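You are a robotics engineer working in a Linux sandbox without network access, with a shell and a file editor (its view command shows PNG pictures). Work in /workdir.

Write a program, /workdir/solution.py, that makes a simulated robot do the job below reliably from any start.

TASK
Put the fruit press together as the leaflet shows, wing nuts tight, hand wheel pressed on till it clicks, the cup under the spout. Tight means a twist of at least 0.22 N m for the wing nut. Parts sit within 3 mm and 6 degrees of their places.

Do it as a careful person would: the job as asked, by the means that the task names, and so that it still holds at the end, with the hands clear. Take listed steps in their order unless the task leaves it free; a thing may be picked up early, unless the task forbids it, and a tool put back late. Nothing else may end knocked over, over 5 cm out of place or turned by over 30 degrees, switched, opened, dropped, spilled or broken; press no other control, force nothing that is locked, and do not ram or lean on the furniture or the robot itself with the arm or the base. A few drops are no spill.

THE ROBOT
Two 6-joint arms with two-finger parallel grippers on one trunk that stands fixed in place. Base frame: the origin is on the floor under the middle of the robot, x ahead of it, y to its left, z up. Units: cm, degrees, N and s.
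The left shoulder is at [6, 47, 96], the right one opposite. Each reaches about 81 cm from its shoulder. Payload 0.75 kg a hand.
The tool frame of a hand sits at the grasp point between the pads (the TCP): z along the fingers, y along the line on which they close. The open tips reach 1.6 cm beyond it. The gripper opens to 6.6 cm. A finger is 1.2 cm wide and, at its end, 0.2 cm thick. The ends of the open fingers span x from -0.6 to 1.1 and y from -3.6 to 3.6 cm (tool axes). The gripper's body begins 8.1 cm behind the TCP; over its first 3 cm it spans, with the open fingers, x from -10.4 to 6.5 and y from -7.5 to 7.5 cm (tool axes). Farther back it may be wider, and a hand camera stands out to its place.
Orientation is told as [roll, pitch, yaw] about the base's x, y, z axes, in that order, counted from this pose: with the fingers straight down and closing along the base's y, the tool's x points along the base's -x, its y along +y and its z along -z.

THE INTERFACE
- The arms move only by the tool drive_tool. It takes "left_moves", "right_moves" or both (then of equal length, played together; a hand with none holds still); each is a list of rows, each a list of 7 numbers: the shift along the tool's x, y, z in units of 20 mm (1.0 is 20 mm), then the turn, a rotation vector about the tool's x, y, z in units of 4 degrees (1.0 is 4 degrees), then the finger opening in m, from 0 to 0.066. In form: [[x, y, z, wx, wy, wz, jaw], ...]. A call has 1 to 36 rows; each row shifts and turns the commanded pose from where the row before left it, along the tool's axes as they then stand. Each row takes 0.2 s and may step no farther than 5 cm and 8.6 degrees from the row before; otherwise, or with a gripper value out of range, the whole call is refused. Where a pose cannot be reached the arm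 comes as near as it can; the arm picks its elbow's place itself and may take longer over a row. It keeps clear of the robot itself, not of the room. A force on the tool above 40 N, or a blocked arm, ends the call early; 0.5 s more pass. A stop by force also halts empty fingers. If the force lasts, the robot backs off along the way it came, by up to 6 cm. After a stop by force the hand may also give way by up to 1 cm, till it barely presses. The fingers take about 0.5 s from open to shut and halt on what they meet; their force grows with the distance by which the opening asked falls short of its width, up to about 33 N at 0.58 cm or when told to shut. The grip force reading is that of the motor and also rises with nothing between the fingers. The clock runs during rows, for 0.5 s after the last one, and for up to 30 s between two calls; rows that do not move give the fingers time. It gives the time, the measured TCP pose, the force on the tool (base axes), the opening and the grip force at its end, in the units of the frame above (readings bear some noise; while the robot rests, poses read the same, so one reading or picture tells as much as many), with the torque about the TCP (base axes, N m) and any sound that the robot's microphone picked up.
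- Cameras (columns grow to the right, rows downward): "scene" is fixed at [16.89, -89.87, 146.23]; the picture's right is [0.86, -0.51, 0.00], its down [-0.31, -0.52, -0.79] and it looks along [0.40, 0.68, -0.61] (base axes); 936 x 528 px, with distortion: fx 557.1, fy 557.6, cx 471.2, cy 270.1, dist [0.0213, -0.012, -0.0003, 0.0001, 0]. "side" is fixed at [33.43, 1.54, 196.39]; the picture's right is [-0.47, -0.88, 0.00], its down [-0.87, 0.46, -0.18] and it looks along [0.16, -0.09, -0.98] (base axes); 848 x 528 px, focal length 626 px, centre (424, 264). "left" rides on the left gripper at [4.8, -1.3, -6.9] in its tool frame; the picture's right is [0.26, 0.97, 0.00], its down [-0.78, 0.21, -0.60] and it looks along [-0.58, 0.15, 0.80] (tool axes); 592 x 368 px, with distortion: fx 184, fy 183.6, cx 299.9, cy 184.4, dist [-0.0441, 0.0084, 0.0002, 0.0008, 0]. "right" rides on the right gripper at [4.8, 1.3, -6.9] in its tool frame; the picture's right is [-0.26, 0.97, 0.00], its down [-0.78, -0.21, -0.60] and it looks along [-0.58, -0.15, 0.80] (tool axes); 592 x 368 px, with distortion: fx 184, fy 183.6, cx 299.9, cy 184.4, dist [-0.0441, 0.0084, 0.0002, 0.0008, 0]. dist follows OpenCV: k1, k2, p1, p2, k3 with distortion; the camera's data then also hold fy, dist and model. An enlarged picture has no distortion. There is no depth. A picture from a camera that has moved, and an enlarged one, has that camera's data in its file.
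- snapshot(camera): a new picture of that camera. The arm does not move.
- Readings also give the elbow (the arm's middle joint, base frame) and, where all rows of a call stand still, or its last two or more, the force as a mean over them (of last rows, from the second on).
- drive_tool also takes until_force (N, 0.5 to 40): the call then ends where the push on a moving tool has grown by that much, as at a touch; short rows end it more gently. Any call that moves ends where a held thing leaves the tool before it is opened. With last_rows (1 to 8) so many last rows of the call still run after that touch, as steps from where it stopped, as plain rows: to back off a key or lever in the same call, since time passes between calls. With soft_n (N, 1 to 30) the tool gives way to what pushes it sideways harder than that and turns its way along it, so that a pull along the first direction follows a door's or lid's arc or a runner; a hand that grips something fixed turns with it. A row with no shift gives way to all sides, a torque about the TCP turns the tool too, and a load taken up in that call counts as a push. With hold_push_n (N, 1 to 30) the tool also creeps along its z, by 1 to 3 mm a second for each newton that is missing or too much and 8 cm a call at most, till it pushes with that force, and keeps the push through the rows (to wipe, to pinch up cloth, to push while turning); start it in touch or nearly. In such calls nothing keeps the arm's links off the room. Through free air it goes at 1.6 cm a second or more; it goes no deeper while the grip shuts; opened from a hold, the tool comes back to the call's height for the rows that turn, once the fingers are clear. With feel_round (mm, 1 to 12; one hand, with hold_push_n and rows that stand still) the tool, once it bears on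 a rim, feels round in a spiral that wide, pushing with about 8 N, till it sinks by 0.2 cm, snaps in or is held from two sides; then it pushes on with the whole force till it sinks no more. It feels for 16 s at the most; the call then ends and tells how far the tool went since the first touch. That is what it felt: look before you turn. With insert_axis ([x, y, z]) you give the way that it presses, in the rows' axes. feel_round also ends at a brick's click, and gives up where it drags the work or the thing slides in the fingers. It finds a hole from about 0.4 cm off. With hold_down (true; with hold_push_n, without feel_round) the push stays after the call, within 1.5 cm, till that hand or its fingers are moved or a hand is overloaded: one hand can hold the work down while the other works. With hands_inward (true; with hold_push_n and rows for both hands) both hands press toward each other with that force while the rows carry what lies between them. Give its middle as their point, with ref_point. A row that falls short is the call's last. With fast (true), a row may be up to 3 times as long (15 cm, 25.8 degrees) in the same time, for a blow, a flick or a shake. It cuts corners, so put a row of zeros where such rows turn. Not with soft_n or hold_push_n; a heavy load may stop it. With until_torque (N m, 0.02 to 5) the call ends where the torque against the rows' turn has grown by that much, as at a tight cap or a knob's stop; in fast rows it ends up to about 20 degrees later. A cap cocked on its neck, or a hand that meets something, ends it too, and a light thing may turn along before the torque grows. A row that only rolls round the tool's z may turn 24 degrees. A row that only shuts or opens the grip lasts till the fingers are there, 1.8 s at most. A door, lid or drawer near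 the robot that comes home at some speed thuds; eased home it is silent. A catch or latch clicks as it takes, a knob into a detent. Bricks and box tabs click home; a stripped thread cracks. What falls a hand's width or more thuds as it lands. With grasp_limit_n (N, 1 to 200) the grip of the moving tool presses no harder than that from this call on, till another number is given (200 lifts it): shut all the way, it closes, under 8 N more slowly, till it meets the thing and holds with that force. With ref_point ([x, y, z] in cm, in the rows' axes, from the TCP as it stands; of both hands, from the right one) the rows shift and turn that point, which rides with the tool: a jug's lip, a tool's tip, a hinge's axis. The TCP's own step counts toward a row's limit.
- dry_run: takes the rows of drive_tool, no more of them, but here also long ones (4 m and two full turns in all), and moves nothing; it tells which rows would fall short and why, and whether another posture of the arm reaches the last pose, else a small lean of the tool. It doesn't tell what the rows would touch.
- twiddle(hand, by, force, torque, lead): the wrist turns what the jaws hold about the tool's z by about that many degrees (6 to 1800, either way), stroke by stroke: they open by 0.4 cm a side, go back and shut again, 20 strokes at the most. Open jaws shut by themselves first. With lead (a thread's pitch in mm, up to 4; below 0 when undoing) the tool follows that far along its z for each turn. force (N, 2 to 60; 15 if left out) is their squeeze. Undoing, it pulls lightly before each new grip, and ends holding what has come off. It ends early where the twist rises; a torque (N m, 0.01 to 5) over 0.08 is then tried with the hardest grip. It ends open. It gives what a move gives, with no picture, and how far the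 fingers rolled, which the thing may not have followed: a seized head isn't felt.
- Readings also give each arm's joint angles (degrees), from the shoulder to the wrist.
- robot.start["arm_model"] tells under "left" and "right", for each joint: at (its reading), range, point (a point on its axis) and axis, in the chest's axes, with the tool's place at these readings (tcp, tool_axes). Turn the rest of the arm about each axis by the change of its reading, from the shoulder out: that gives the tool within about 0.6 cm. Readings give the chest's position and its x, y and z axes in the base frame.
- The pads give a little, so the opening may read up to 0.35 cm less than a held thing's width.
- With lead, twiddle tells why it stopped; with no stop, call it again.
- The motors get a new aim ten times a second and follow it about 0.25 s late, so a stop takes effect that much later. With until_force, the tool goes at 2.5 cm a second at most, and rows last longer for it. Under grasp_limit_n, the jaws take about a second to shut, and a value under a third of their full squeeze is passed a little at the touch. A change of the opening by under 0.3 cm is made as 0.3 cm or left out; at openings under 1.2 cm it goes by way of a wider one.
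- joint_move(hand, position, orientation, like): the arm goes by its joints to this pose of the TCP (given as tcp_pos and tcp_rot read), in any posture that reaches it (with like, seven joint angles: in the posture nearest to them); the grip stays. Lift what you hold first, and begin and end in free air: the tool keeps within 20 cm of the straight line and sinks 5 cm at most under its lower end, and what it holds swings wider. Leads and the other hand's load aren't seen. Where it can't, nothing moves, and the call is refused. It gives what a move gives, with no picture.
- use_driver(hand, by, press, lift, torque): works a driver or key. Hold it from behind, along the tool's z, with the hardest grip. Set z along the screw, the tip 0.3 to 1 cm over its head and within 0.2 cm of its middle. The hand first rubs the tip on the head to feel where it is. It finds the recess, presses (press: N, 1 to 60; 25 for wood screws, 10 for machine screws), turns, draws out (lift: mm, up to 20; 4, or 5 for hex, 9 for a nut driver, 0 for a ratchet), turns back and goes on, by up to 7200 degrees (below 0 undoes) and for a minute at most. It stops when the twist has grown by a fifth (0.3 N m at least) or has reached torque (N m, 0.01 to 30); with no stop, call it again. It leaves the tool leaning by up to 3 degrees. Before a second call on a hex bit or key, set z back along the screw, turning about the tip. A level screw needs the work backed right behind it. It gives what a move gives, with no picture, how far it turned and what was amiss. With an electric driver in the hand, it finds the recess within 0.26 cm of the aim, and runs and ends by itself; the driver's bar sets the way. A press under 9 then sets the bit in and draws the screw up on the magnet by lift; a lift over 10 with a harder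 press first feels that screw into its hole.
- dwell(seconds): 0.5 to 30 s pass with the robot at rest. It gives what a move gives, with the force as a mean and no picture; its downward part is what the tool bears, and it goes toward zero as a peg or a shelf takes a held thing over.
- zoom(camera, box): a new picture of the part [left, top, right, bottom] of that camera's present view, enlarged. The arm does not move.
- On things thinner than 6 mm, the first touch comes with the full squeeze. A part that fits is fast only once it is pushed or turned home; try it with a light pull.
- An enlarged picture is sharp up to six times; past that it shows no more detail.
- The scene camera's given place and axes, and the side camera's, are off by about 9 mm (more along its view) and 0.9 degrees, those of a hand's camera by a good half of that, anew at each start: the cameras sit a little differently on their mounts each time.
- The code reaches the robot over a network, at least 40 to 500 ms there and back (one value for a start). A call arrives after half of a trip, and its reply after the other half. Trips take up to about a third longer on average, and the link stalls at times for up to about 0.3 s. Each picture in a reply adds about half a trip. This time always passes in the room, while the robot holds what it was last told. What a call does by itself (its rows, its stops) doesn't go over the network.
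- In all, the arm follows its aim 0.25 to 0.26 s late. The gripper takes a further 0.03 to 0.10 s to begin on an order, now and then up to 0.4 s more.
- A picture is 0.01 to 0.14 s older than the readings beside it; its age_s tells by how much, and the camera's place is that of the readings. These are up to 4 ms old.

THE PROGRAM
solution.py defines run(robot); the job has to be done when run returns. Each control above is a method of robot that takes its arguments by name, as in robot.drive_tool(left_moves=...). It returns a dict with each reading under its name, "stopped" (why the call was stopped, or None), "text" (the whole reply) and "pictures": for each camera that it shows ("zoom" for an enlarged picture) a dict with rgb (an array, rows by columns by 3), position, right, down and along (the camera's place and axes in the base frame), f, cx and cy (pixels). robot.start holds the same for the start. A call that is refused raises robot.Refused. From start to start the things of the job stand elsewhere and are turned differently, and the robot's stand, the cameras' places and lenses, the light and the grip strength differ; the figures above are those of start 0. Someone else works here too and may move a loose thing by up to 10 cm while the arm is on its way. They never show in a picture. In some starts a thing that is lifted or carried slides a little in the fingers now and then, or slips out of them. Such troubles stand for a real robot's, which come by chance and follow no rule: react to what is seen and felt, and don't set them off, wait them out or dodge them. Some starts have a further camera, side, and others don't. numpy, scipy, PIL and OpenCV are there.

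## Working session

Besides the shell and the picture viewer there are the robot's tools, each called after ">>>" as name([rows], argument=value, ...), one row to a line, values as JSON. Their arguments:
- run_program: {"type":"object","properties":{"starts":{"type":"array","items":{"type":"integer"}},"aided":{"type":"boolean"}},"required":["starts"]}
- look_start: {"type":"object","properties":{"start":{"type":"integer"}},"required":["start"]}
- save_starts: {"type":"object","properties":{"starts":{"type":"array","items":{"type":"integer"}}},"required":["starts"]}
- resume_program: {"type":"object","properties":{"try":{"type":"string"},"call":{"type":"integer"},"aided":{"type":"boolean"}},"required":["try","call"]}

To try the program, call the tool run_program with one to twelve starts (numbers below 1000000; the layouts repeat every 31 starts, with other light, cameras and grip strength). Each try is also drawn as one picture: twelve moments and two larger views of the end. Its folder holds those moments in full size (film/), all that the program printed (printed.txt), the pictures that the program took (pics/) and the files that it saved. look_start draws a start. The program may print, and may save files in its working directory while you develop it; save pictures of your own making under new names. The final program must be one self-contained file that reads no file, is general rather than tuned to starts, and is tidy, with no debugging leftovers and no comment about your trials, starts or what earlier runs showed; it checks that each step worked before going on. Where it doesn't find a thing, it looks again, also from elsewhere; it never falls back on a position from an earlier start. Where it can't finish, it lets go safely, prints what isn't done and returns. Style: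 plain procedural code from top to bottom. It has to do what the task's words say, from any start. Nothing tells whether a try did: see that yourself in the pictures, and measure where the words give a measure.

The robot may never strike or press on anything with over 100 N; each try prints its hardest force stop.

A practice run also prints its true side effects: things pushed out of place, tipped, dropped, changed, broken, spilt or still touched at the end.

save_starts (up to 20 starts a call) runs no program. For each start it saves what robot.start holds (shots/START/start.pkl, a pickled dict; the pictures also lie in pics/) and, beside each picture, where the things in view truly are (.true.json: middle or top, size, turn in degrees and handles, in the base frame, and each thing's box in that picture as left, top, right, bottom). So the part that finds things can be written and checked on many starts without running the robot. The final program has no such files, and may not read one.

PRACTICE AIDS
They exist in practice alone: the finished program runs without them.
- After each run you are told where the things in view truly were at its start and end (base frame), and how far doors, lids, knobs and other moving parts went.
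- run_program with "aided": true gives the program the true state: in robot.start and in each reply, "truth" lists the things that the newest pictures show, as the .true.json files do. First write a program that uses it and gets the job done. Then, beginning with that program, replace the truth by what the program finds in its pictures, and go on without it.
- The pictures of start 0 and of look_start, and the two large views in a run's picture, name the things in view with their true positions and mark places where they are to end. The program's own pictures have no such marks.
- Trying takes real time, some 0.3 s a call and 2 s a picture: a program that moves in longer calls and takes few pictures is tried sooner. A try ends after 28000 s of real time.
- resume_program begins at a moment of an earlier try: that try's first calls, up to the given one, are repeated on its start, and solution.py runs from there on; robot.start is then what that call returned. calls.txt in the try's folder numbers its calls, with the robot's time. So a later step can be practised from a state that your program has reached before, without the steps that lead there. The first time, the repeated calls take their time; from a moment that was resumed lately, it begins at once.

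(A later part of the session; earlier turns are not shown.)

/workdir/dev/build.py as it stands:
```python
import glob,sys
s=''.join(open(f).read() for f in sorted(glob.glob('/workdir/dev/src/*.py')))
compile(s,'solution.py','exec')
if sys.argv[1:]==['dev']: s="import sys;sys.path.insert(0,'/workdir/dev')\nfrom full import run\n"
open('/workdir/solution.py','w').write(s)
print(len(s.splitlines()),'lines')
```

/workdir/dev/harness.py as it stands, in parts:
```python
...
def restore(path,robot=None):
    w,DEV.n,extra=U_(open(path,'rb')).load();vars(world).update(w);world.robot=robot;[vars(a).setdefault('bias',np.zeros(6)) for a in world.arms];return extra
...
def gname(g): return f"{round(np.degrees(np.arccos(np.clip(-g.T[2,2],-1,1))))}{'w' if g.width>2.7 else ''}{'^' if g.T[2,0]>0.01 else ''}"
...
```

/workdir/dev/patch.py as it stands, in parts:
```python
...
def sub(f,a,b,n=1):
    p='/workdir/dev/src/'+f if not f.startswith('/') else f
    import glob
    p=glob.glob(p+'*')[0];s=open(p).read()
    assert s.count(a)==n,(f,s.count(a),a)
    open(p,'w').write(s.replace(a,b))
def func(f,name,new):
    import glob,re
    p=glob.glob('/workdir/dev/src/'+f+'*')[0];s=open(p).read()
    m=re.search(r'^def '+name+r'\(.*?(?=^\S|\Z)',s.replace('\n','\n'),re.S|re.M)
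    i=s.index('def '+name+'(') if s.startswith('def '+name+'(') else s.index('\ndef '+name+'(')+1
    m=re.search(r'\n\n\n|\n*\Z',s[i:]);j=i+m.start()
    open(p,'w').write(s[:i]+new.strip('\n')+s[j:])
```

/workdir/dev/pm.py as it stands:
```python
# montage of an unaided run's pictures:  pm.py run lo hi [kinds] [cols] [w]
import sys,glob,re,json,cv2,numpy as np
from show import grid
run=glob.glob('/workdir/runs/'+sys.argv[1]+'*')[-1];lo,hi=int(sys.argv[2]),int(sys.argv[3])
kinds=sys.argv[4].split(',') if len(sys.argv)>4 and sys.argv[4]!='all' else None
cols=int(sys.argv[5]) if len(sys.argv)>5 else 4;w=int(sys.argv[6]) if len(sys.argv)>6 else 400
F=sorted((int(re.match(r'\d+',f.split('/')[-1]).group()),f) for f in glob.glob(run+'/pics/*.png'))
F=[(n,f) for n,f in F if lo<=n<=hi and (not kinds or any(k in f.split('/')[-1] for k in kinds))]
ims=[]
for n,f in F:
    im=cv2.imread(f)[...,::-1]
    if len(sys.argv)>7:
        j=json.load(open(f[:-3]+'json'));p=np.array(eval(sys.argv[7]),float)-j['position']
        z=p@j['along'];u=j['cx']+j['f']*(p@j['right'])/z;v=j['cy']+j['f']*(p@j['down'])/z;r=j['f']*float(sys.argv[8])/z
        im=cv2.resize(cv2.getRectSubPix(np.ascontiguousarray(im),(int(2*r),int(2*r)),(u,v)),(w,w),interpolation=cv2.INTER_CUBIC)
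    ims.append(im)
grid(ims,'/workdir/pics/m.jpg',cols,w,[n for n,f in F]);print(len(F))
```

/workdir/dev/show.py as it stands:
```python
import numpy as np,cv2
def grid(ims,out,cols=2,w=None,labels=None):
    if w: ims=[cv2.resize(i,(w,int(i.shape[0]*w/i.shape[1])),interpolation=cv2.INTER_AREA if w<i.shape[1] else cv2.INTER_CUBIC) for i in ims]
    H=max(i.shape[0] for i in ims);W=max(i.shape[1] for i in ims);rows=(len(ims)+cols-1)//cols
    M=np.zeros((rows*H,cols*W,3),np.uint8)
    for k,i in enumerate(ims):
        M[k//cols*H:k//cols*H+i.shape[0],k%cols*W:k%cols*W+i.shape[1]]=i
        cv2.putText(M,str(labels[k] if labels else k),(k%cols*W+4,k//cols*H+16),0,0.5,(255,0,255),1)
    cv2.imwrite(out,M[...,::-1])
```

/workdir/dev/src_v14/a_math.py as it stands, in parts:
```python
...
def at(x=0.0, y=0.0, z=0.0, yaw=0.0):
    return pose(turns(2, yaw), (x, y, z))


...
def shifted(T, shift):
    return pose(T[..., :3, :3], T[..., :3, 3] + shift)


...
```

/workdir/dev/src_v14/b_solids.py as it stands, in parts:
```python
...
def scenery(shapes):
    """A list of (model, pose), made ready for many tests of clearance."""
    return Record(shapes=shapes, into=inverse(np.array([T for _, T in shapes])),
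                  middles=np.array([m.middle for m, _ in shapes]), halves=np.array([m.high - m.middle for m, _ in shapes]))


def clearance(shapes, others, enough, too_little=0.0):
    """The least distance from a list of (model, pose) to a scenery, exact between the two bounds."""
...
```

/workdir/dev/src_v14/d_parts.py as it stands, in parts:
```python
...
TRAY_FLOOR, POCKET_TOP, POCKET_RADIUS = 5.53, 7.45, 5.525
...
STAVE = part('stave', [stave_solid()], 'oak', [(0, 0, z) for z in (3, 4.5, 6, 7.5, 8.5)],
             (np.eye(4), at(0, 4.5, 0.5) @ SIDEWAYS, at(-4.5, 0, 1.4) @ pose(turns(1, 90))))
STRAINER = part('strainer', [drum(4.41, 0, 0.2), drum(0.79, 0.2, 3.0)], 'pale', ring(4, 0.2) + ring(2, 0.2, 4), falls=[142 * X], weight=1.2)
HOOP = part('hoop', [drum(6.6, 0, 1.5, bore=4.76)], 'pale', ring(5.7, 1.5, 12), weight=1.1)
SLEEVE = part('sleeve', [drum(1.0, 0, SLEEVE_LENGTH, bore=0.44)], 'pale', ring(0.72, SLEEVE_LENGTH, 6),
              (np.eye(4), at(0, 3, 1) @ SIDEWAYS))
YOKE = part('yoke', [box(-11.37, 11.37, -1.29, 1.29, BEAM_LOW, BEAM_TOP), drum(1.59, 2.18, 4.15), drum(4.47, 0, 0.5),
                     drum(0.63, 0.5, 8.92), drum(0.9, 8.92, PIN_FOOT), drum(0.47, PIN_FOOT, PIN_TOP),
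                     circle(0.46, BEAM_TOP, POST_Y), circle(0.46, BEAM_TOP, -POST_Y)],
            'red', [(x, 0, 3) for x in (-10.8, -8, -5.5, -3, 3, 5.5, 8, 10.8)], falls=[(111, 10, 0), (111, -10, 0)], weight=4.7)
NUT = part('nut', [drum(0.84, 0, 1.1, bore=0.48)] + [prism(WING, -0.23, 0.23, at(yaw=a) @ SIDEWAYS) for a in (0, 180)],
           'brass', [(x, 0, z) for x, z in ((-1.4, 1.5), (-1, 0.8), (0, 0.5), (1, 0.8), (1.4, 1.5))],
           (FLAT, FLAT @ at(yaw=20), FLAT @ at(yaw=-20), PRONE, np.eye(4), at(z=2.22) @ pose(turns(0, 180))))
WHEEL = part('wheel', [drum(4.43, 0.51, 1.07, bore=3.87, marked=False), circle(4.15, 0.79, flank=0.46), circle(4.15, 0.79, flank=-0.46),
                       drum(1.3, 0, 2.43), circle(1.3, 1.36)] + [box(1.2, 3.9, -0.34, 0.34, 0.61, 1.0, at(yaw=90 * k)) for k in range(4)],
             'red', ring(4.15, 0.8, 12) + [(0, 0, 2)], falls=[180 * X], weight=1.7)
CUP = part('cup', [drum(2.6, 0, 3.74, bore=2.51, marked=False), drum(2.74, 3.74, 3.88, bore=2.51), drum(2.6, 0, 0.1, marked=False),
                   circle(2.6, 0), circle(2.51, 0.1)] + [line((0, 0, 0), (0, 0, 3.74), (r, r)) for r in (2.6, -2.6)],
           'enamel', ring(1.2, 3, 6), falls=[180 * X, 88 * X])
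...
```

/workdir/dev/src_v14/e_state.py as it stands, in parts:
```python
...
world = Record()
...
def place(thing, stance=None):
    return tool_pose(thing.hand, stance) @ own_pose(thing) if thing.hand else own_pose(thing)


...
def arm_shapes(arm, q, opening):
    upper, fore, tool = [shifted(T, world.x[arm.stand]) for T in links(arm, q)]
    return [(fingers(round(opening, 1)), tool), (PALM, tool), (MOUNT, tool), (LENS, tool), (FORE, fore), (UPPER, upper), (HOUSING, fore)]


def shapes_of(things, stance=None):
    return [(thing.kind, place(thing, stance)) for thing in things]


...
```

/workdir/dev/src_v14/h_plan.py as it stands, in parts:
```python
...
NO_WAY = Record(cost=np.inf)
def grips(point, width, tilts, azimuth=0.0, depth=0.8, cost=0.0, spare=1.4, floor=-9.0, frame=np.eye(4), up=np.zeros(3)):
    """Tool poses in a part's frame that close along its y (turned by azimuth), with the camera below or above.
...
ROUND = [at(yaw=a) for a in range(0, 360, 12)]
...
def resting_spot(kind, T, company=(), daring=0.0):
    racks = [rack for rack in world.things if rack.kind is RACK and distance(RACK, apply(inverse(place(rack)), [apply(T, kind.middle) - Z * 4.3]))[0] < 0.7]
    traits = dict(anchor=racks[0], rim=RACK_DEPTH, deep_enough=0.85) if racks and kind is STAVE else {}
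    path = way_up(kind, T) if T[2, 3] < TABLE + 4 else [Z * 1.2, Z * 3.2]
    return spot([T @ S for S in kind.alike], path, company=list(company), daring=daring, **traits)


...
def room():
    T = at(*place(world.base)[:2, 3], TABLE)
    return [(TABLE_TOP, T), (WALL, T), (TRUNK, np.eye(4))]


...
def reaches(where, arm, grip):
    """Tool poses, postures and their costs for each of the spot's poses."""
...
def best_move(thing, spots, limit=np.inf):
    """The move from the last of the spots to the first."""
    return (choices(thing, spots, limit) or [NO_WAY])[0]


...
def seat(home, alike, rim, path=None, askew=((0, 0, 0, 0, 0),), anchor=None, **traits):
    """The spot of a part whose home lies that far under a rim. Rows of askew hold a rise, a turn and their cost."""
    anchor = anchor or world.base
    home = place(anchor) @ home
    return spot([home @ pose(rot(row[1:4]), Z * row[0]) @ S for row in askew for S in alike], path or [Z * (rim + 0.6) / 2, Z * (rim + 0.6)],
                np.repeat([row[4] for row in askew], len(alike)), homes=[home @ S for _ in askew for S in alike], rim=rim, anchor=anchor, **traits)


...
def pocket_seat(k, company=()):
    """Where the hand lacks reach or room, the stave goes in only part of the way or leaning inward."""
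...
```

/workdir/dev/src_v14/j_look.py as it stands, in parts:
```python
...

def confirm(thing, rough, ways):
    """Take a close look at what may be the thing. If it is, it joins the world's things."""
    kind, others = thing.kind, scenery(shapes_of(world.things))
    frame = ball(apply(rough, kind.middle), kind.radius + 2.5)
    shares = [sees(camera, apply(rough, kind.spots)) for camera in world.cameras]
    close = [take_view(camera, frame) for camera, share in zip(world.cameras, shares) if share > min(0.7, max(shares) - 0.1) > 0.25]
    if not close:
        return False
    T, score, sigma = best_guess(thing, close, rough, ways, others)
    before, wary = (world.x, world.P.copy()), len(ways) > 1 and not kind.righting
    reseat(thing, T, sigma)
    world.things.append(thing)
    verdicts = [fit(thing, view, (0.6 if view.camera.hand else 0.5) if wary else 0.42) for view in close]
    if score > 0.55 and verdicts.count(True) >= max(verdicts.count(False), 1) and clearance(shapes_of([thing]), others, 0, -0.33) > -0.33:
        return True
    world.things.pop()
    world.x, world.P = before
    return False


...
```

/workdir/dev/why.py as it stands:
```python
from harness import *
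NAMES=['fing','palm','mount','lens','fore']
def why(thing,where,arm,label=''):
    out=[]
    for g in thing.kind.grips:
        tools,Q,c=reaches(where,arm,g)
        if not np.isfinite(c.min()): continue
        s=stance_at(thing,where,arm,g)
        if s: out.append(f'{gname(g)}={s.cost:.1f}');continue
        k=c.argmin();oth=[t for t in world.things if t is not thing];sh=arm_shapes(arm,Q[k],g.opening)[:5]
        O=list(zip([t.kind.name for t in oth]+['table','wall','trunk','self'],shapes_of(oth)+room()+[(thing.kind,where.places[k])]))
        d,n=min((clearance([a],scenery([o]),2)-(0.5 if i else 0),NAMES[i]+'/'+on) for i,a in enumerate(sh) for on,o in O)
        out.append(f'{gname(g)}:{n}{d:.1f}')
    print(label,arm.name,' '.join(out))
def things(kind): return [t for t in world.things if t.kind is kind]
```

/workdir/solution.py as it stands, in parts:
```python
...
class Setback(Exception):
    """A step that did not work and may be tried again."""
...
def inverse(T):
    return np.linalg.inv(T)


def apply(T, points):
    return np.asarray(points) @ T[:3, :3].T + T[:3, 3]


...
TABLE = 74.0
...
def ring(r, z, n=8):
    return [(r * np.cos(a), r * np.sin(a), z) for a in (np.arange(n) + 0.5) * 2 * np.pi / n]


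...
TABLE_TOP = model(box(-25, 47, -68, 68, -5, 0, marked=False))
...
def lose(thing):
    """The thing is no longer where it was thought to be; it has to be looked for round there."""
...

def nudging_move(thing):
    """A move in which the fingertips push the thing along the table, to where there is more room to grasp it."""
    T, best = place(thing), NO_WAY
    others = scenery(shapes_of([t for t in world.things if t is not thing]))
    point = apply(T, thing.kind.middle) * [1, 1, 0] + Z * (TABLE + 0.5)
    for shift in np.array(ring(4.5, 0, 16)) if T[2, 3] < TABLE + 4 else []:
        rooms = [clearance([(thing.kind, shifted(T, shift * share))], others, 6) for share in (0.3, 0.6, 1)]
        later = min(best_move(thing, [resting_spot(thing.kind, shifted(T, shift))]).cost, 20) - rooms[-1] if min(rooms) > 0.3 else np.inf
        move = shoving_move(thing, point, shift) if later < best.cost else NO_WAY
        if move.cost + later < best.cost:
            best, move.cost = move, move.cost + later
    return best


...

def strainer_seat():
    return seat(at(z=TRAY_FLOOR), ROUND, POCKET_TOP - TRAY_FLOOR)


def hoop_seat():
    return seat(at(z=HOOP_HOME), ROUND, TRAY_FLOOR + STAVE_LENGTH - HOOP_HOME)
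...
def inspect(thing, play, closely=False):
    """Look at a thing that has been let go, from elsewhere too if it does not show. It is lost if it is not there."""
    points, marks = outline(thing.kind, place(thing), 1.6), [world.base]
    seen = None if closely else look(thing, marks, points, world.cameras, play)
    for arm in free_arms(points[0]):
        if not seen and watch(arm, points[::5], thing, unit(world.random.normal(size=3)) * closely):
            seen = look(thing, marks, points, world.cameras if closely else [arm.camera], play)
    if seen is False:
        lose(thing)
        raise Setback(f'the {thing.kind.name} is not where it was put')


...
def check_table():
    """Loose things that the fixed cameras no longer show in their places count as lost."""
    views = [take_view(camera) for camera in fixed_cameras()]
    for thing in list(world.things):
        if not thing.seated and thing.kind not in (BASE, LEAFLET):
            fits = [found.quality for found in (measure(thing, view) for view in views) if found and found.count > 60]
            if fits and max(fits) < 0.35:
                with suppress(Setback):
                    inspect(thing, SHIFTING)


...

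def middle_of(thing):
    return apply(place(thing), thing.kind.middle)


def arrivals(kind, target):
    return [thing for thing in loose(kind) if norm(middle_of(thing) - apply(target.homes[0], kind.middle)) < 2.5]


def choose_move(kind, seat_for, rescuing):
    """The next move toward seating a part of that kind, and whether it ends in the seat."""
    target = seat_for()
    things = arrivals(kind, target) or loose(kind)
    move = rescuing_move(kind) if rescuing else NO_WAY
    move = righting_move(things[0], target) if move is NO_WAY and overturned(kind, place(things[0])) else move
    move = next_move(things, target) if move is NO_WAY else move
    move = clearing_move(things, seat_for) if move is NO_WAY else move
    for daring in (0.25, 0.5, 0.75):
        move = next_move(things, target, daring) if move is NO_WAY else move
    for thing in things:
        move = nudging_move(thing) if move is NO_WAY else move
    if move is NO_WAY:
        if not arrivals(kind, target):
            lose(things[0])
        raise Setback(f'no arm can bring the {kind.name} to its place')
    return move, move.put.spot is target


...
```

```bash
cd /workdir/dev; grep -n "LOWEST\b.*=\|END_STOPS =\|def excess" -A3 src/c_kinematics.py src/e_state.py | head -40; sed -n '/^def backward/,/^def [a-z]*(.*$/p' src/c_kinematics.py | head -40; sed -n 1,75p src/d_parts.py | grep -n "STRAINER\|TRAY\|POCKET\|BASE" ; cat > t_s2.py <<'E'
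from why import *
DEV.log=open('/dev/null','w')
restore('/workdir/runs/073_start1042/ck_51.pkl')
t=things(STRAINER)[0]
B=world.base.T.copy()
for arm in world.arms:
    target=STRAINER.seat()
    for g in STRAINER.grips[8:]:
        tools,Q,c=reaches(target,arm,g)
        k=np.argmin(c) if c.min()<np.inf else None
        if k is None: continue
        oth=[x for x in world.things if x is not t];sh=arm_shapes(arm,Q[k],g.width)[:5]
        O=list(zip([x.kind.name for x in oth]+['table','wall','trunk'],shapes_of(oth)+room()))
        print(arm.name,gname(g),sorted((round(clearance([a],scenery([o]),2,-2),2),NAMES[i]+'/'+on) for i,a in enumerate(sh) for on,o in O)[:3])
for dx in (0,-0.3,-0.6,-0.9,-1.2,-1.5):
    world.base.T=shifted(B,X*dx);m=best_move(t,[STRAINER.seat()]);print(dx,place(world.base)[0,3].round(2),m.cost,m is not NO_WAY and (m.arm.name,gname(m.grip),m.put.q))
E
python t_s2.py
```

```text
src/c_kinematics.py:6:LOWEST = np.array([-172.0, -100, 28.0, -170, -100, -170])
src/c_kinematics.py-7-HIGHEST = np.array([172.0, 68.8, 170, 170, 121, 170])
src/c_kinematics.py-8-LEEWAY = np.array([1.0, 1, 3, 3, 3, 3])
src/c_kinematics.py:9:END_STOPS = np.array([-173.0, -101, 20, -173, -103, -173]), np.array([173.0, 69.8, 173, 173, 124, 173])
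src/c_kinematics.py-10-LEAP = 4.0
src/c_kinematics.py-11-STIFFNESS = np.array([43, 265, 227, 10.4, 37, 10.4])
src/c_kinematics.py-12-FINGERS_DOWN = np.diag([-1.0, 1, -1])
--
src/c_kinematics.py:46:def excess(arm, q):
src/c_kinematics.py-47-    """By how many leeways true postures lie beyond the joints' working range."""
src/c_kinematics.py-48-    q = q - world.x[arm.error]
src/c_kinematics.py-49-    return np.maximum(np.max(np.maximum(LOWEST - q, q - HIGHEST) / LEEWAY, -1), 0)
def backward(arm, T, near):
    """The joint angles for tool poses T, with the wrist bent the way that lies nearest to the angles near."""
    w = T[..., :3, 3] - T[..., :3, 2] * HAND - arm.shoulder
    d = np.clip(norm(w), 1.0, STRETCHED)
    swing = np.degrees(np.arctan2(w[..., 1], w[..., 0]))
    drop = np.degrees(np.arccos(unit(w)[..., 2]))
    a = np.degrees(np.arccos(np.clip((UPPER_ARM ** 2 + d * d - FOREARM ** 2) / (2 * UPPER_ARM * d), -1, 1)))
    b = np.degrees(np.arccos(np.clip((FOREARM ** 2 + d * d - UPPER_ARM ** 2) / (2 * FOREARM * d), -1, 1)))
    W = np.swapaxes(turns(2, swing) @ turns(1, drop + b), -1, -2) @ T[..., :3, :3]
    both = [np.stack([swing, drop - a - BEND, a + b + BEND,
                      np.degrees(np.arctan2(s * W[..., 1, 2], s * W[..., 0, 2])),
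                      s * np.degrees(np.arccos(np.clip(W[..., 2, 2], -1, 1))),
                      np.degrees(np.arctan2(s * W[..., 2, 1], -s * W[..., 2, 0]))], -1) for s in (1, -1)]
    return np.where((norm(both[0] - near) <= norm(both[1] - near))[..., None], *both)


def excess(arm, q):
6:TRAY_FLOOR, POCKET_TOP, POCKET_RADIUS = 5.53, 7.45, 5.525
17:    solids = [drum(8.48, 5.28, TRAY_FLOOR, marked=False), drum(8.48, 5.28, 6.79, bore=8.07), circle(8.07, TRAY_FLOOR),
19:              box(-11.16, -8.2, -1.05, 1.05, 5.28, TRAY_FLOOR)]
21:        solids += [box(r, r + 0.29, -0.85, 0.85, TRAY_FLOOR, POCKET_TOP, at(yaw=18 + 36 * k)) for r in (4.61, 6.15)]
22:        solids += [prism([(5.4, -0.22), (6.28, -0.5), (6.28, 0.5), (5.4, 0.22)], TRAY_FLOOR, 7.4, at(yaw=36 * k))]
60:BASE = part('base', base_solids(), 'green', ring(7.5, 6, 6) + [(0, 0, 5.5), (-10.5, 0, 6), (PAD_X - 2, 0, 0)] +
70:STRAINER = part('strainer', [drum(4.41, 0, 0.2), drum(0.79, 0.2, 3.0)], 'pale', ring(4, 0.2) + ring(2, 0.2, 4), falls=[142 * X], weight=1.2)
right 58 [(np.float64(0.02), 'palm/base'), (np.float64(0.86), 'fing/base'), (np.float64(1.43), 'lens/base')]
right 58^ [(np.float64(-0.69), 'palm/base'), (np.float64(0.46), 'fing/base'), (np.float64(1.94), 'mount/sleeve')]
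right 66 [(np.float64(0.1), 'lens/base'), (np.float64(0.22), 'fing/base'), (np.float64(1.44), 'palm/base')]
right 66^ [(np.float64(-0.02), 'fing/base'), (np.float64(0.55), 'mount/table'), (np.float64(0.76), 'mount/base')]
right 74 [(np.float64(-0.31), 'fing/base'), (np.float64(0.22), 'lens/base'), (np.float64(0.82), 'palm/base')]
left 58 [(np.float64(0.02), 'palm/base'), (np.float64(0.58), 'lens/sleeve'), (np.float64(0.86), 'fing/base')]
left 58^ [(np.float64(-0.69), 'palm/base'), (np.float64(0.46), 'fing/base'), (np.float64(1.22), 'mount/rack')]
left 66 [(np.float64(0.1), 'lens/base'), (np.float64(0.22), 'fing/base'), (np.float64(1.41), 'fing/sleeve')]
left 66^ [(np.float64(-1.62), 'mount/cup'), (np.float64(-0.02), 'fing/base'), (np.float64(0.55), 'mount/table')]
left 74 [(np.float64(-0.31), 'fing/base'), (np.float64(-0.04), 'lens/sleeve'), (np.float64(0.22), 'lens/base')]
0 65.92 inf False
-0.3 65.62 7.478755529871398 ('right', '58^', array([  42.38,   67.99,   39.74,  -45.62,   21.83, -126.52]))
-0.6 65.32 6.949962834579673 ('right', '58^', array([  42.58,   67.19,   41.39,  -47.44,   21.39, -124.5 ]))
-0.9 65.02 6.508815075790712 ('right', '58^', array([  42.78,   66.43,   42.96,  -49.25,   21.  , -122.49]))
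-1.2 64.72 6.142545957046341 ('right', '58^', array([  42.98,   65.71,   44.44,  -51.04,   20.65, -120.5 ]))
-1.5 64.42 5.82464926895245 ('right', '58^', array([  43.19,   65.02,   45.86,  -52.82,   20.35, -118.52]))
```

```bash
cd /workdir/dev; cat > t_s3.py <<'E'
from why import *
import time
DEV.log=open('/dev/null','w')
restore('/workdir/runs/073_start1042/ck_51.pkl')
t=things(STRAINER)[0]
B=world.base.T.copy()
A={'rise':[(0,0,0,0,0),(0.5,0,0,0,4),(1.0,0,0,0,9)]}
for name,askew in A.items():
  for dx in (-0.9,-0.3,0,0.4,0.8,1.2,1.6,2.0):
    world.base.T=shifted(B,X*dx);t0=time.time()
    tg=seat(at(z=TRAY_FLOOR), ROUND, POCKET_TOP - TRAY_FLOOR,askew=askew)
    m=best_move(t,[tg,resting_spot(STRAINER,place(t))]);print(name,place(world.base)[0,3].round(2),round(m.cost,1),m is not NO_WAY and (m.arm.name,gname(m.grip),askew[m.put.index//30],m.put.q),round(time.time()-t0,1))
# the other seats, press as estimated and farther
for dx in (-0.9,0,0.5):
    world.base.T=shifted(B,X*dx);out=[]
    for k in range(10): out.append(round(best_move(things(STAVE)[0],[pocket_seat(k,[(k+1)%10] if k in(0,9,1,8) else [(k-1)%10 if k<5 else (k+1)%10])]).cost,1))
    print(place(world.base)[0,3].round(2),'pockets',out)
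    for kind,w in ((HOOP,()),(SLEEVE,(1,)),(SLEEVE,(-1,)),(YOKE,()),(NUT,(1,)),(NUT,(-1,)),(WHEEL,()),(CUP,())):
        print('   ',kind.name,w,round(best_move(things(kind)[0],[kind.seat(*w)]).cost,1),end='')
    print()
E
timeout 550 python t_s3.py; sed -n '/^def lose/,/^def /p' src/*.py; sed -n '/^def look(/,/^def watch/p' src/j_look.py
```

```text
rise 65.02 12.4 ('left', '58', (0.5, 0, 0, 0, 4), array([-42.87,  66.28,  40.87,  45.46,  22.72, -53.48])) 0.1
rise 65.62 13.5 ('left', '58', (0.5, 0, 0, 0, 4), array([-42.48,  67.98,  37.4 ,  42.08,  23.73, -49.68])) 0.1
rise 65.92 14.8 ('left', '58', (1.0, 0, 0, 0, 9), array([-42.28,  68.36,  35.63,  39.79,  24.66, -47.11])) 0.0
rise 66.32 inf False 0.0
rise 66.72 inf False 0.0
rise 67.12 inf False 0.0
rise 67.52 inf False 0.0
rise 67.92 inf False 0.0
65.02 pockets [np.float64(20.8), np.float64(13.9), np.float64(2.7), np.float64(2.8), np.float64(4.5), np.float64(4.5), np.float64(2.8), np.float64(2.8), np.float64(12.0), np.float64(20.1)]
    hoop () 2.0    sleeve (1,) 1.8    sleeve (-1,) 1.9    yoke () 2.4    nut (1,) 0.4    nut (-1,) 0.4    wheel () 2.1    cup () 0.9
65.92 pockets [np.float64(28.4), np.float64(14.9), np.float64(2.9), np.float64(3.4), np.float64(4.4), np.float64(4.4), np.float64(3.3), np.float64(2.9), np.float64(12.6), np.float64(27.8)]
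    hoop () 1.9    sleeve (1,) 1.8    sleeve (-1,) 1.8    yoke () 2.4    nut (1,) 0.4    nut (-1,) 0.4    wheel () 2.4    cup () 1.1
66.42 pockets [np.float64(33.8), np.float64(14.7), np.float64(3.1), np.float64(3.6), np.float64(4.6), np.float64(4.5), np.float64(3.4), np.float64(3.1), np.float64(12.4), np.float64(33.4)]
    hoop () 1.9    sleeve (1,) 1.8    sleeve (-1,) 1.7    yoke () 3.2    nut (1,) 0.5    nut (-1,) 0.4    wheel () 3.3    cup () 1.1
def lose(thing):
    """The thing is no longer where it was thought to be; it has to be looked for round there."""
    reseat(thing, place(thing), STANDING)
    thing.seated = False
    world.things.remove(thing)
    world.lost.append(thing)
    for arm in world.arms:
        arm.held = None if arm.held is thing else arm.held


def true_joints(arm, stance=None):
def look(thing, landmarks, points, cameras, play=SHIFTING):
    """Measure the thing and the landmarks round the points, allowing a loose thing that play if it does not fit at once.
    Tells whether it is there, or None if no camera sees its place."""
    views = views_of(thing, landmarks, points, cameras)
    if thing.kind in (NUT, STAVE) and not thing.hand:
        reconsider(thing, views)
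    before = world.x, world.P.copy()
    verdicts = [fit(thing, view) for view in views]
    if thing.hand and False in verdicts:
        world.x, world.P = before
        views += views_of(thing, landmarks, points, [camera for camera in world.cameras if camera not in cameras])
        verdicts = regain(thing, sorted(views, key=lambda view: -view.lens.f[0] / norm(place(view.camera)[:3, 3] - place(thing)[:3, 3])))
    elif verdicts.count(False) > verdicts.count(True):
        doubt(thing, play)
        verdicts = [fit(thing, view, 0.52) for view in views]
    return verdicts.count(True) >= verdicts.count(False) if any(verdict is not None for verdict in verdicts) else None


def fixed_cameras():
    return [camera for camera in world.cameras if not camera.hand]


def sees(camera, points, stance=None, but=None):
    """The share of the points that lie in the camera's open view."""
    return np.mean(in_sight(camera, points, stance or present_stance(), but))


def watch(arm, points, but=None, across=np.zeros(3)):
```

```bash
cd /workdir/dev; cat > t_s3.py <<'E'
from why import *
import time
DEV.log=open('/dev/null','w')
restore('/workdir/runs/073_start1042/ck_51.pkl')
t=things(STRAINER)[0]
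B=world.base.T.copy()
G0=STRAINER.grips
A={'rise':[(0,0,0,0,0),(0.5,0,0,0,6),(1.0,0,0,0,12)],
 'lean':[(0,0,0,0,0),(0.5,0,0,0,6),(1.0,0,0,0,12)]+[(up,x,y,0,12*up+4) for up in (0.5,1.0) for x,y in ((0,-6),(4,-4),(-4,-4),(0,6),(4,4),(-4,4))]}
for gn,GR in (('old',G0),('fine',G0+grips([0, 0, 2.25], 1.58, (54,62), depth=0.9, spare=2)),('top',G0+grips([0, 0, 2.6], 1.58, (54,58,62,66), depth=1.1, spare=2,cost=3))):
 STRAINER.grips=GR
 for name,askew in A.items():
  print(gn,name)
  for dx in (-0.9,-0.3,0,0.4,0.8,1.2,1.6,2.0):
    world.base.T=shifted(B,X*dx);t0=time.time()
    tg=seat(at(z=TRAY_FLOOR), ROUND, POCKET_TOP - TRAY_FLOOR,askew=askew)
    m=best_move(t,[tg,resting_spot(STRAINER,place(t))]);print('   ',place(world.base)[0,3].round(2),round(m.cost,1),m is not NO_WAY and (m.arm.name,gname(m.grip),round(m.grip.cost,1),askew[m.put.index//30],m.put.q),round(time.time()-t0,1))
    if m is NO_WAY: break
E
timeout 550 python t_s3.py
```

```text
old rise
    65.02 14.4 ('left', '58', 1.3, (0.5, 0, 0, 0, 6), array([-42.87,  66.28,  40.87,  45.46,  22.72, -53.48])) 0.1
    65.62 15.5 ('left', '58', 1.3, (0.5, 0, 0, 0, 6), array([-42.48,  67.98,  37.4 ,  42.08,  23.73, -49.68])) 0.0
    65.92 17.8 ('left', '58', 1.3, (1.0, 0, 0, 0, 12), array([-42.28,  68.36,  35.63,  39.79,  24.66, -47.11])) 0.0
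    66.32 inf False 0.0
old lean
    65.02 13.7 ('left', '58', 1.3, (0.5, -4, 4, 0, 10.0), array([-41.53,  65.91,  40.51,  33.38,  21.63, -45.86])) 0.1
    65.62 14.9 ('left', '58', 1.3, (0.5, -4, 4, 0, 10.0), array([-41.14,  67.68,  36.93,  30.36,  22.98, -42.49])) 0.2
    65.92 15.7 ('left', '58', 1.3, (0.5, -4, 4, 0, 10.0), array([-40.95,  68.66,  34.92,  28.87,  23.78, -40.81])) 0.1
    66.32 18.7 ('left', '58', 1.3, (0.5, 4, -4, 0, 10.0), array([-39.83,  67.28,  39.49,  23.74,  15.71, -20.22])) 0.1
    66.72 19.6 ('left', '58', 1.3, (0.5, 4, -4, 0, 10.0), array([-39.58,  68.5 ,  37.  ,  21.38,  16.8 , -17.69])) 0.1
    67.12 26.3 ('left', '58', 1.3, (1.0, 0, -6, 0, 16.0), array([-38.87,  67.04,  41.42,  26.58,   9.78, -24.54])) 0.1
    67.52 27.0 ('left', '58', 1.3, (1.0, 0, -6, 0, 16.0), array([-38.63,  68.19,  39.06,  22.71,  10.78, -20.53])) 0.1
    67.92 inf False 0.0
fine rise
    65.02 7.0 ('left', '54', 1.2, (0, 0, 0, 0, 0), array([-42.61,  68.74,  34.5 ,  33.08,  28.34, -41.09])) 0.1
    65.62 15.5 ('left', '58', 1.3, (0.5, 0, 0, 0, 6), array([-42.48,  67.98,  37.4 ,  42.08,  23.73, -49.68])) 0.1
    65.92 17.8 ('left', '58', 1.3, (1.0, 0, 0, 0, 12), array([-42.28,  68.36,  35.63,  39.79,  24.66, -47.11])) 0.1
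    66.32 inf False 0.0
fine lean
    65.02 7.0 ('left', '54', 1.2, (0, 0, 0, 0, 0), array([-42.61,  68.74,  34.5 ,  33.08,  28.34, -41.09])) 0.1
    65.62 14.9 ('left', '58', 1.3, (0.5, -4, 4, 0, 10.0), array([-41.14,  67.68,  36.93,  30.36,  22.98, -42.49])) 0.2
    65.92 15.7 ('left', '58', 1.3, (0.5, -4, 4, 0, 10.0), array([-40.95,  68.66,  34.92,  28.87,  23.78, -40.81])) 0.2
    66.32 18.7 ('left', '58', 1.3, (0.5, 4, -4, 0, 10.0), array([-39.83,  67.28,  39.49,  23.74,  15.71, -20.22])) 0.1
    66.72 19.6 ('left', '58', 1.3, (0.5, 4, -4, 0, 10.0), array([-39.58,  68.5 ,  37.  ,  21.38,  16.8 , -17.69])) 0.1
    67.12 25.1 ('left', '62', 1.4, (1.0, 4, -4, 0, 16.0), array([-39.26,  67.7 ,  40.13,  30.91,  10.84, -27.04])) 0.1
    67.52 27.0 ('left', '58', 1.3, (1.0, 0, -6, 0, 16.0), array([-38.63,  68.19,  39.06,  22.71,  10.78, -20.53])) 0.1
    67.92 inf False 0.0
top rise
    65.02 7.2 ('left', '54', 4.2, (0, 0, 0, 0, 0), array([-42.66,  67.55,  35.98,  33.45,  28.11, -41.53])) 0.1
    65.62 13.6 ('left', '58', 4.3, (0.5, 0, 0, 0, 6), array([-42.53,  66.83,  38.84,  42.59,  23.55, -50.26])) 0.1
    65.92 14.2 ('left', '58', 4.3, (0.5, 0, 0, 0, 6), array([-42.33,  67.72,  37.02,  40.93,  24.12, -48.38])) 0.1
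    66.32 19.9 ('left', '58', 4.3, (1.0, 0, 0, 0, 12), array([-42.07,  68.48,  34.49,  38.12,  25.32, -45.22])) 0.1
    66.72 22.4 ('left', '62', 4.4, (1.0, 0, 0, 0, 12), array([-42.04,  68.05,  37.85,  50.97,  20.69, -57.84])) 0.1
    67.12 inf False 0.0
top lean
    65.02 7.2 ('left', '54', 4.2, (0, 0, 0, 0, 0), array([-42.66,  67.55,  35.98,  33.45,  28.11, -41.53])) 0.2
    65.62 13.6 ('left', '58', 4.3, (0.5, 0, 0, 0, 6), array([-42.53,  66.83,  38.84,  42.59,  23.55, -50.26])) 0.2
    65.92 14.2 ('left', '58', 4.3, (0.5, 0, 0, 0, 6), array([-42.33,  67.72,  37.02,  40.93,  24.12, -48.38])) 0.2
    66.32 18.7 ('left', '58', 1.3, (0.5, 4, -4, 0, 10.0), array([-39.83,  67.28,  39.49,  23.74,  15.71, -20.22])) 0.3
    66.72 20.0 ('left', '62', 4.4, (0.5, 4, -4, 0, 10.0), array([-39.56,  66.07,  43.61,  37.96,   9.48, -34.29])) 0.3
    67.12 20.8 ('left', '62', 4.4, (0.5, 4, -4, 0, 10.0), array([-39.31,  67.12,  41.44,  33.21,  10.25, -29.4 ])) 0.2
    67.52 21.7 ('left', '62', 4.4, (0.5, 4, -4, 0, 10.0), array([-39.06,  68.26,  39.11,  28.95,  11.15, -24.98])) 0.1
    67.92 22.0 ('left', '58', 4.3, (0.5, 0, -6, 0, 10.0), array([-38.42,  68.68,  38.18,  21.07,  11.07, -18.8 ])) 0.1
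```

```bash
cd /workdir/dev; cat > p45.py <<'E'
from patch import *
func('h_','strainer_seat','''def strainer_seat():
    """Where the hand lacks reach, the strainer is let go inside the ring of pockets a little high or leaning."""
    askew = [(up, x, y, 0, 14 * up + abs(x) + abs(y)) for up in (0, 0.5, 1) for x in (0, -4, 4) for y in (0, -4, 4) if up or x == y == 0]
    return seat(at(z=TRAY_FLOOR), ROUND, POCKET_TOP - TRAY_FLOOR, askew=askew)
''')
sub('h_','''def nudging_move(thing):
    """A move in which the fingertips push the thing along the table, to where there is more room to grasp it."""
''','''def inland(point):
    """How far the point lies within the table's edges."""
    offset = point[:2] - place(world.base)[:2, 3]
    return np.min([offset - TABLE_TOP.low[:2], TABLE_TOP.high[:2] - offset])


def nudging_move(thing):
    """A move in which the fingertips push the thing along the table, to where there is more room to grasp it, but not to the edge."""
''')
sub('h_','''    for shift in np.array(ring(4.5, 0, 16)) if T[2, 3] < TABLE + 4 else []:
''','''    shifts = [shift for shift in np.array(ring(4.5, 0, 16)) if inland(point + shift) > min(inland(point) - 0.1, 7)]
    for shift in shifts if T[2, 3] < TABLE + 4 else []:
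''')
sub('m_','''    for thing in things:
        move = nudging_move(thing) if move is NO_WAY else move
''','''    for thing in things:
        move = nudging_move(thing) if move is NO_WAY and best_move(thing, [target]) is not NO_WAY else move
''')
sub('m_','''def middle_of(thing):
    return apply(place(thing), thing.kind.middle)


''','')
sub('j_','''def confirm(thing, rough, ways):
''','''def middle_of(thing):
    return apply(place(thing), thing.kind.middle)


def mistaken(thing):
    """Whether another part of its kind has been taken for the thing: the two then seem to stand in one place."""
    kind = thing.kind
    offsets = [apply(inverse(place(other)), middle_of(thing)) - kind.middle for other in world.things if other.kind is kind and other is not thing]
    return any((np.abs(offset) < kind.high - kind.middle + 0.2).all() for offset in offsets)


def confirm(thing, rough, ways):
''')
sub('j_','''    if score > 0.55 and verdicts.count(True) >= max(verdicts.count(False), 1) and clearance(shapes_of([thing]), others, 0, -0.33) > -0.33:
''','''    apart = clearance(shapes_of([thing]), others, 0, -0.33) > -0.33 and not mistaken(thing)
    if score > 0.55 and verdicts.count(True) >= max(verdicts.count(False), 1) and apart:
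''')
sub('k_','''    if seen is False:
        lose(thing)
        raise Setback(f'the {thing.kind.name} is not where it was put')''','''    if seen is False or mistaken(thing):
        lose(thing)
        raise Setback(f'the {thing.kind.name} is not where it was put')''')
sub('m_','''            if fits and max(fits) < 0.35:
''','''            if fits and max(fits) < 0.35 or mistaken(thing):
''')
E
python p45.py; python build.py; cp ../solution.py solution_074.py; diff solution_072.py solution_074.py | head -90; cat scen.py; sed -n '/^def reconsider/,/^def look(/p' src/j_look.py; awk '$4!="drive_tool" && $2>1800 {printf "%s@%d:%s ",$1,$2,substr($4,1,4)}' ../runs/072_start1041/calls.txt
```

```text
2669 lines
1213a1214,1219
> def inland(point):
>     """How far the point lies within the table's edges."""
>     offset = point[:2] - place(world.base)[:2, 3]
>     return np.min([offset - TABLE_TOP.low[:2], TABLE_TOP.high[:2] - offset])
> 
> 
1215c1221
<     """A move in which the fingertips push the thing along the table, to where there is more room to grasp it."""
---
>     """A move in which the fingertips push the thing along the table, to where there is more room to grasp it, but not to the edge."""
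1219c1225,1226
<     for shift in np.array(ring(4.5, 0, 16)) if T[2, 3] < TABLE + 4 else []:
---
>     shifts = [shift for shift in np.array(ring(4.5, 0, 16)) if inland(point + shift) > min(inland(point) - 0.1, 7)]
>     for shift in shifts if T[2, 3] < TABLE + 4 else []:
1391c1398,1400
<     return seat(at(z=TRAY_FLOOR), ROUND, POCKET_TOP - TRAY_FLOOR)
---
>     """Where the hand lacks reach, the strainer is let go inside the ring of pockets a little high or leaning."""
>     askew = [(up, x, y, 0, 14 * up + abs(x) + abs(y)) for up in (0, 0.5, 1) for x in (0, -4, 4) for y in (0, -4, 4) if up or x == y == 0]
>     return seat(at(z=TRAY_FLOOR), ROUND, POCKET_TOP - TRAY_FLOOR, askew=askew)
1822a1832,1842
> def middle_of(thing):
>     return apply(place(thing), thing.kind.middle)
> 
> 
> def mistaken(thing):
>     """Whether another part of its kind has been taken for the thing: the two then seem to stand in one place."""
>     kind = thing.kind
>     offsets = [apply(inverse(place(other)), middle_of(thing)) - kind.middle for other in world.things if other.kind is kind and other is not thing]
>     return any((np.abs(offset) < kind.high - kind.middle + 0.2).all() for offset in offsets)
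> 
> 
1836c1856,1857
<     if score > 0.55 and verdicts.count(True) >= max(verdicts.count(False), 1) and clearance(shapes_of([thing]), others, 0, -0.33) > -0.33:
---
>     apart = clearance(shapes_of([thing]), others, 0, -0.33) > -0.33 and not mistaken(thing)
>     if score > 0.55 and verdicts.count(True) >= max(verdicts.count(False), 1) and apart:
2310c2331
<     if seen is False:
---
>     if seen is False or mistaken(thing):
2495c2516
<             if fits and max(fits) < 0.35:
---
>             if fits and max(fits) < 0.35 or mistaken(thing):
2520,2523d2540
< def middle_of(thing):
<     return apply(place(thing), thing.kind.middle)
< 
< 
2539c2556
<         move = nudging_move(thing) if move is NO_WAY else move
---
>         move = nudging_move(thing) if move is NO_WAY and best_move(thing, [target]) is not NO_WAY else move
# scenario tests: overturned and propped parts
def th(kind): return [t for t in world.things if t.kind is kind and not t.seated][0]
def flip(kind,tips=(0,15,30,40,48,56,64),rise=0.3):
    thing=th(kind);source=resting_spot(kind,place(thing));best=NO_WAY
    yaw,tip,spin=[g.ravel() for g in np.meshgrid(range(0,360,20),tips,range(0,360,15))]
    tipped=dropped(kind,turns(2,yaw)@turns(0,180-tip)@turns(2,spin))
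    takes=[m.grip for arm in world.arms for m in choices(thing,[spot(source.places,source.path,grips=[g for g in kind.grips if g.T[2,2]>-0.7])],count=30,arms=[arm])]
    for stop in islice(free_places(thing,[choices(thing,[kind.seat()],count=5)]),6):
        over=spot(shifted(tipped,stop.homes[0][:3,3]+Z*rise),[Z*1.5,Z*3],(tip/12)**2,daring=0.3,grips=takes,finish=tip_over)
        best=min(best,best_move(thing,[over,source],best.cost),key=lambda m:m.cost)
    log('MOVE flip',kind.name,best.cost,best is not NO_WAY and lean(best.put.spot.places[best.put.index]))
    if best is NO_WAY: return
    try: carry(best,False)
    except Setback as e: log('SAY flip',e)
    recover(thing)
def drop(kind,way,places):
    thing=th(kind);source=resting_spot(kind,place(thing));best=NO_WAY
    for T in places:
        over=spot([T@at(yaw=a)@kind.rests[way]@S for a in (0,180) for S in kind.alike],[Z*1.5,Z*3],finish=tip_over)
        best=min(best,best_move(thing,[over,source],best.cost),key=lambda m:m.cost)
    log('MOVE drop',kind.name,best.cost)
    if best is NO_WAY: return
    try: carry(best,False)
    except Setback as e: log('SAY drop',e)
    recover(thing,True)
def recover(thing,lift=False):
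    kind=thing.kind
    for _ in range(2):
        try:
            tidy_up(kind)
            if thing not in world.things: log('SAY not found');return
            T=place(thing);log('MOVE state',kind.name,middle_of(thing),f'lean {lean(T):.0f}',truth_of(thing),err_of(thing))
            if kind.righting and lean(T)>60:
                m=righting_move(thing,kind.seat());log('MOVE righting',m.cost,m is not NO_WAY and (gname(m.grip),round(lean(m.put.spot.places[m.put.index]))))
                if m is NO_WAY: return
                carry(m,False)
            elif lift:
                m=relay(thing,resting_spot(kind,T),kind.seat(*([5] if kind is STAVE else [])),choices(thing,[kind.seat(*([5] if kind is STAVE else []))],count=5),np.inf);log('MOVE aside',m.cost)
                if m is NO_WAY: return
                carry(m,False);inspect(thing,2.5*SETTLING);log('MOVE done',truth_of(thing));return
            else: log('MOVE done');return
        except Setback as e: log('SAY recover',e)
    tidy_up(kind);log('MOVE last',lean(place(thing)))
def by_rack(dx,dy,z,yaw=0):
    return [place(r)@at(sx*dx,sy*dy,z,yaw) for r in world.things if r.kind is RACK for sx in (1,-1) for sy in (1,-1)]
def by_foot(dx,dy,z,yaw=0):
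    return [place(world.base)@at(dx,sy*dy,z,yaw) for sy in (1,-1)]
W=lambda:flip(WHEEL,(48,56,64,70),0.4)
SC=[W,W,W]
def scenario():
    for k in range(len(SC)):
        try: os.mkdir(f'/tmp/scen/{k}')
        except OSError: continue
        log('MOVE scenario',k);set_up(PROXY[0]);survey();SC[k]();raise Stop
def reconsider(thing, views):
    """Of the poses that a part may have taken unseen, go on with the one that fits best."""
    T = place(thing)
    poses, sigma = nut_poses(T) if thing.kind is NUT else stave_poses(T)
    scores = [agreement(thing, other, views, sigma) for other in poses]
    scores[:1] = [score + 0.04 * (thing.kind is STAVE) for score in scores[:1]]
    if poses and norm(gap(T, poses[np.argmax(scores)]) * [0, 0, 8, 1, 1, 1]) > (10 if thing.kind is NUT else 5):
        reseat(thing, poses[np.argmax(scores)], sigma)


def regain(thing, views):
    """A held part may have pivoted between the pads and slid along them. Go on with the pose that the views together bear out best."""
    T, start, outcomes = own_pose(thing), (thing.T, world.x, world.P), []
    for slip in [None] + SLIPS:
        thing.T, world.x, world.P = [value.copy() for value in start]
        score, verdicts = 0.1 * len(views) ** 0.5, []
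        if slip is not None:
            reseat(thing, at(PAD_X_OFFSET, 0, 0.8) @ slip @ at(-PAD_X_OFFSET, 0, -0.8) @ T, np.zeros(6), thing.hand)
            doubt(thing, [0.35, 0.08, 0.35, 1.2, 5, 1.2])
            score = -0.03 * norm(gap(np.eye(4), slip) * [1, 1, 1, 0.1, 0.1, 0.1])
        for view in views:
            found = measure(thing, view)
            if found and found.count > 30:
                score += min(found.count / 120, 1) * (found.quality - 0.25)
                verdicts.append(found.quality > 0.48)
                if verdicts[-1]:
                    believe(found)
        outcomes.append((score, verdicts, thing.T, world.x, world.P))
    _, verdicts, thing.T, world.x, world.P = max(outcomes, key=lambda outcome: outcome[0])
    return verdicts


def views_of(thing, landmarks, points, cameras):
    """Pictures from those of the cameras that show the thing, with the landmarks in them measured."""
    views = [take_view(camera, points) for camera in cameras if shows(camera, thing) > 35]
    for view in views:
        for landmark in landmarks:
            fit(landmark, view)
    return views


def look(thing, landmarks, points, cameras, play=SHIFTING):
870@1868:zoom 871@1869:zoom 872@1870:snap 873@1871:snap 875@1875:join 880@1890:zoom 884@1899:zoom 891@1913:zoom 894@1924:join 897@1930:zoom 901@1937:zoom 902@1937:zoom 912@1961:zoom 913@1962:zoom 914@1962:zoom 1102@2387:zoom 1103@2388:zoom 1106@2393:join 1127@2440:zoom 1128@2440:zoom 1129@2441:zoom 1130@2443:snap 1131@2444:snap 1134@2449:join 1138@2461:zoom 1142@2470:zoom 1147@2480:zoom 1150@2489:zoom 1154@2495:zoom 1155@2496:zoom 1176@2537:zoom 1177@2538:zoom 1178@2539:snap 1179@2540:snap 1183@2552:zoom 1187@2561:zoom 1192@2571:zoom 1195@2582:zoom 1200@2593:zoom 1201@2594:zoom 1202@2595:zoom 1210@2615:zoom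 1211@2616:zoom 1212@2617:zoom 
```

```bash
cd /workdir/dev; python pm.py 072_start1041 1095 1150 zoom 4 470; cp ../pics/m.jpg ../pics/m1.jpg; python pm.py 072_start1041 865 890 zoom 4 470; ls ../runs/072_start1041/pics | grep png | sort -n | tail -32 | tr '\n' ' '
```

```text
959_zoom.png 960_zoom.png 970_zoom.png 971_zoom.png 972_zoom.png 1164_zoom.png 1165_zoom.png 1190_zoom.png 1191_zoom.png 1192_zoom.png 1193_scene.png 1194_side.png 1201_zoom.png 1205_zoom.png 1210_zoom.png 1213_zoom.png 1217_zoom.png 1218_zoom.png 1239_zoom.png 1240_zoom.png 1241_scene.png 1242_side.png 1246_zoom.png 1250_zoom.png 1255_zoom.png 1258_zoom.png 1263_zoom.png 1264_zoom.png 1265_zoom.png 1273_zoom.png 1274_zoom.png 1275_zoom.png Traceback (most recent call last):
  File "/workdir/dev/pm.py", line 17, in <module>
    grid(ims,'/workdir/pics/m.jpg',cols,w,[n for n,f in F]);print(len(F))
    ~~~~^^^^^^^^^^^^^^^^^^^^^^^^^^^^^^^^^^^^^^^^^^^^^^^^^^^
  File "/workdir/dev/show.py", line 4, in grid
    H=max(i.shape[0] for i in ims);W=max(i.shape[1] for i in ims);rows=(len(ims)+cols-1)//cols
ValueError: max() iterable argument is empty
Traceback (most recent call last):
  File "/workdir/dev/pm.py", line 17, in <module>
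    grid(ims,'/workdir/pics/m.jpg',cols,w,[n for n,f in F]);print(len(F))
    ~~~~^^^^^^^^^^^^^^^^^^^^^^^^^^^^^^^^^^^^^^^^^^^^^^^^^^^
  File "/workdir/dev/show.py", line 4, in grid
    H=max(i.shape[0] for i in ims);W=max(i.shape[1] for i in ims);rows=(len(ims)+cols-1)//cols
ValueError: max() iterable argument is empty
```

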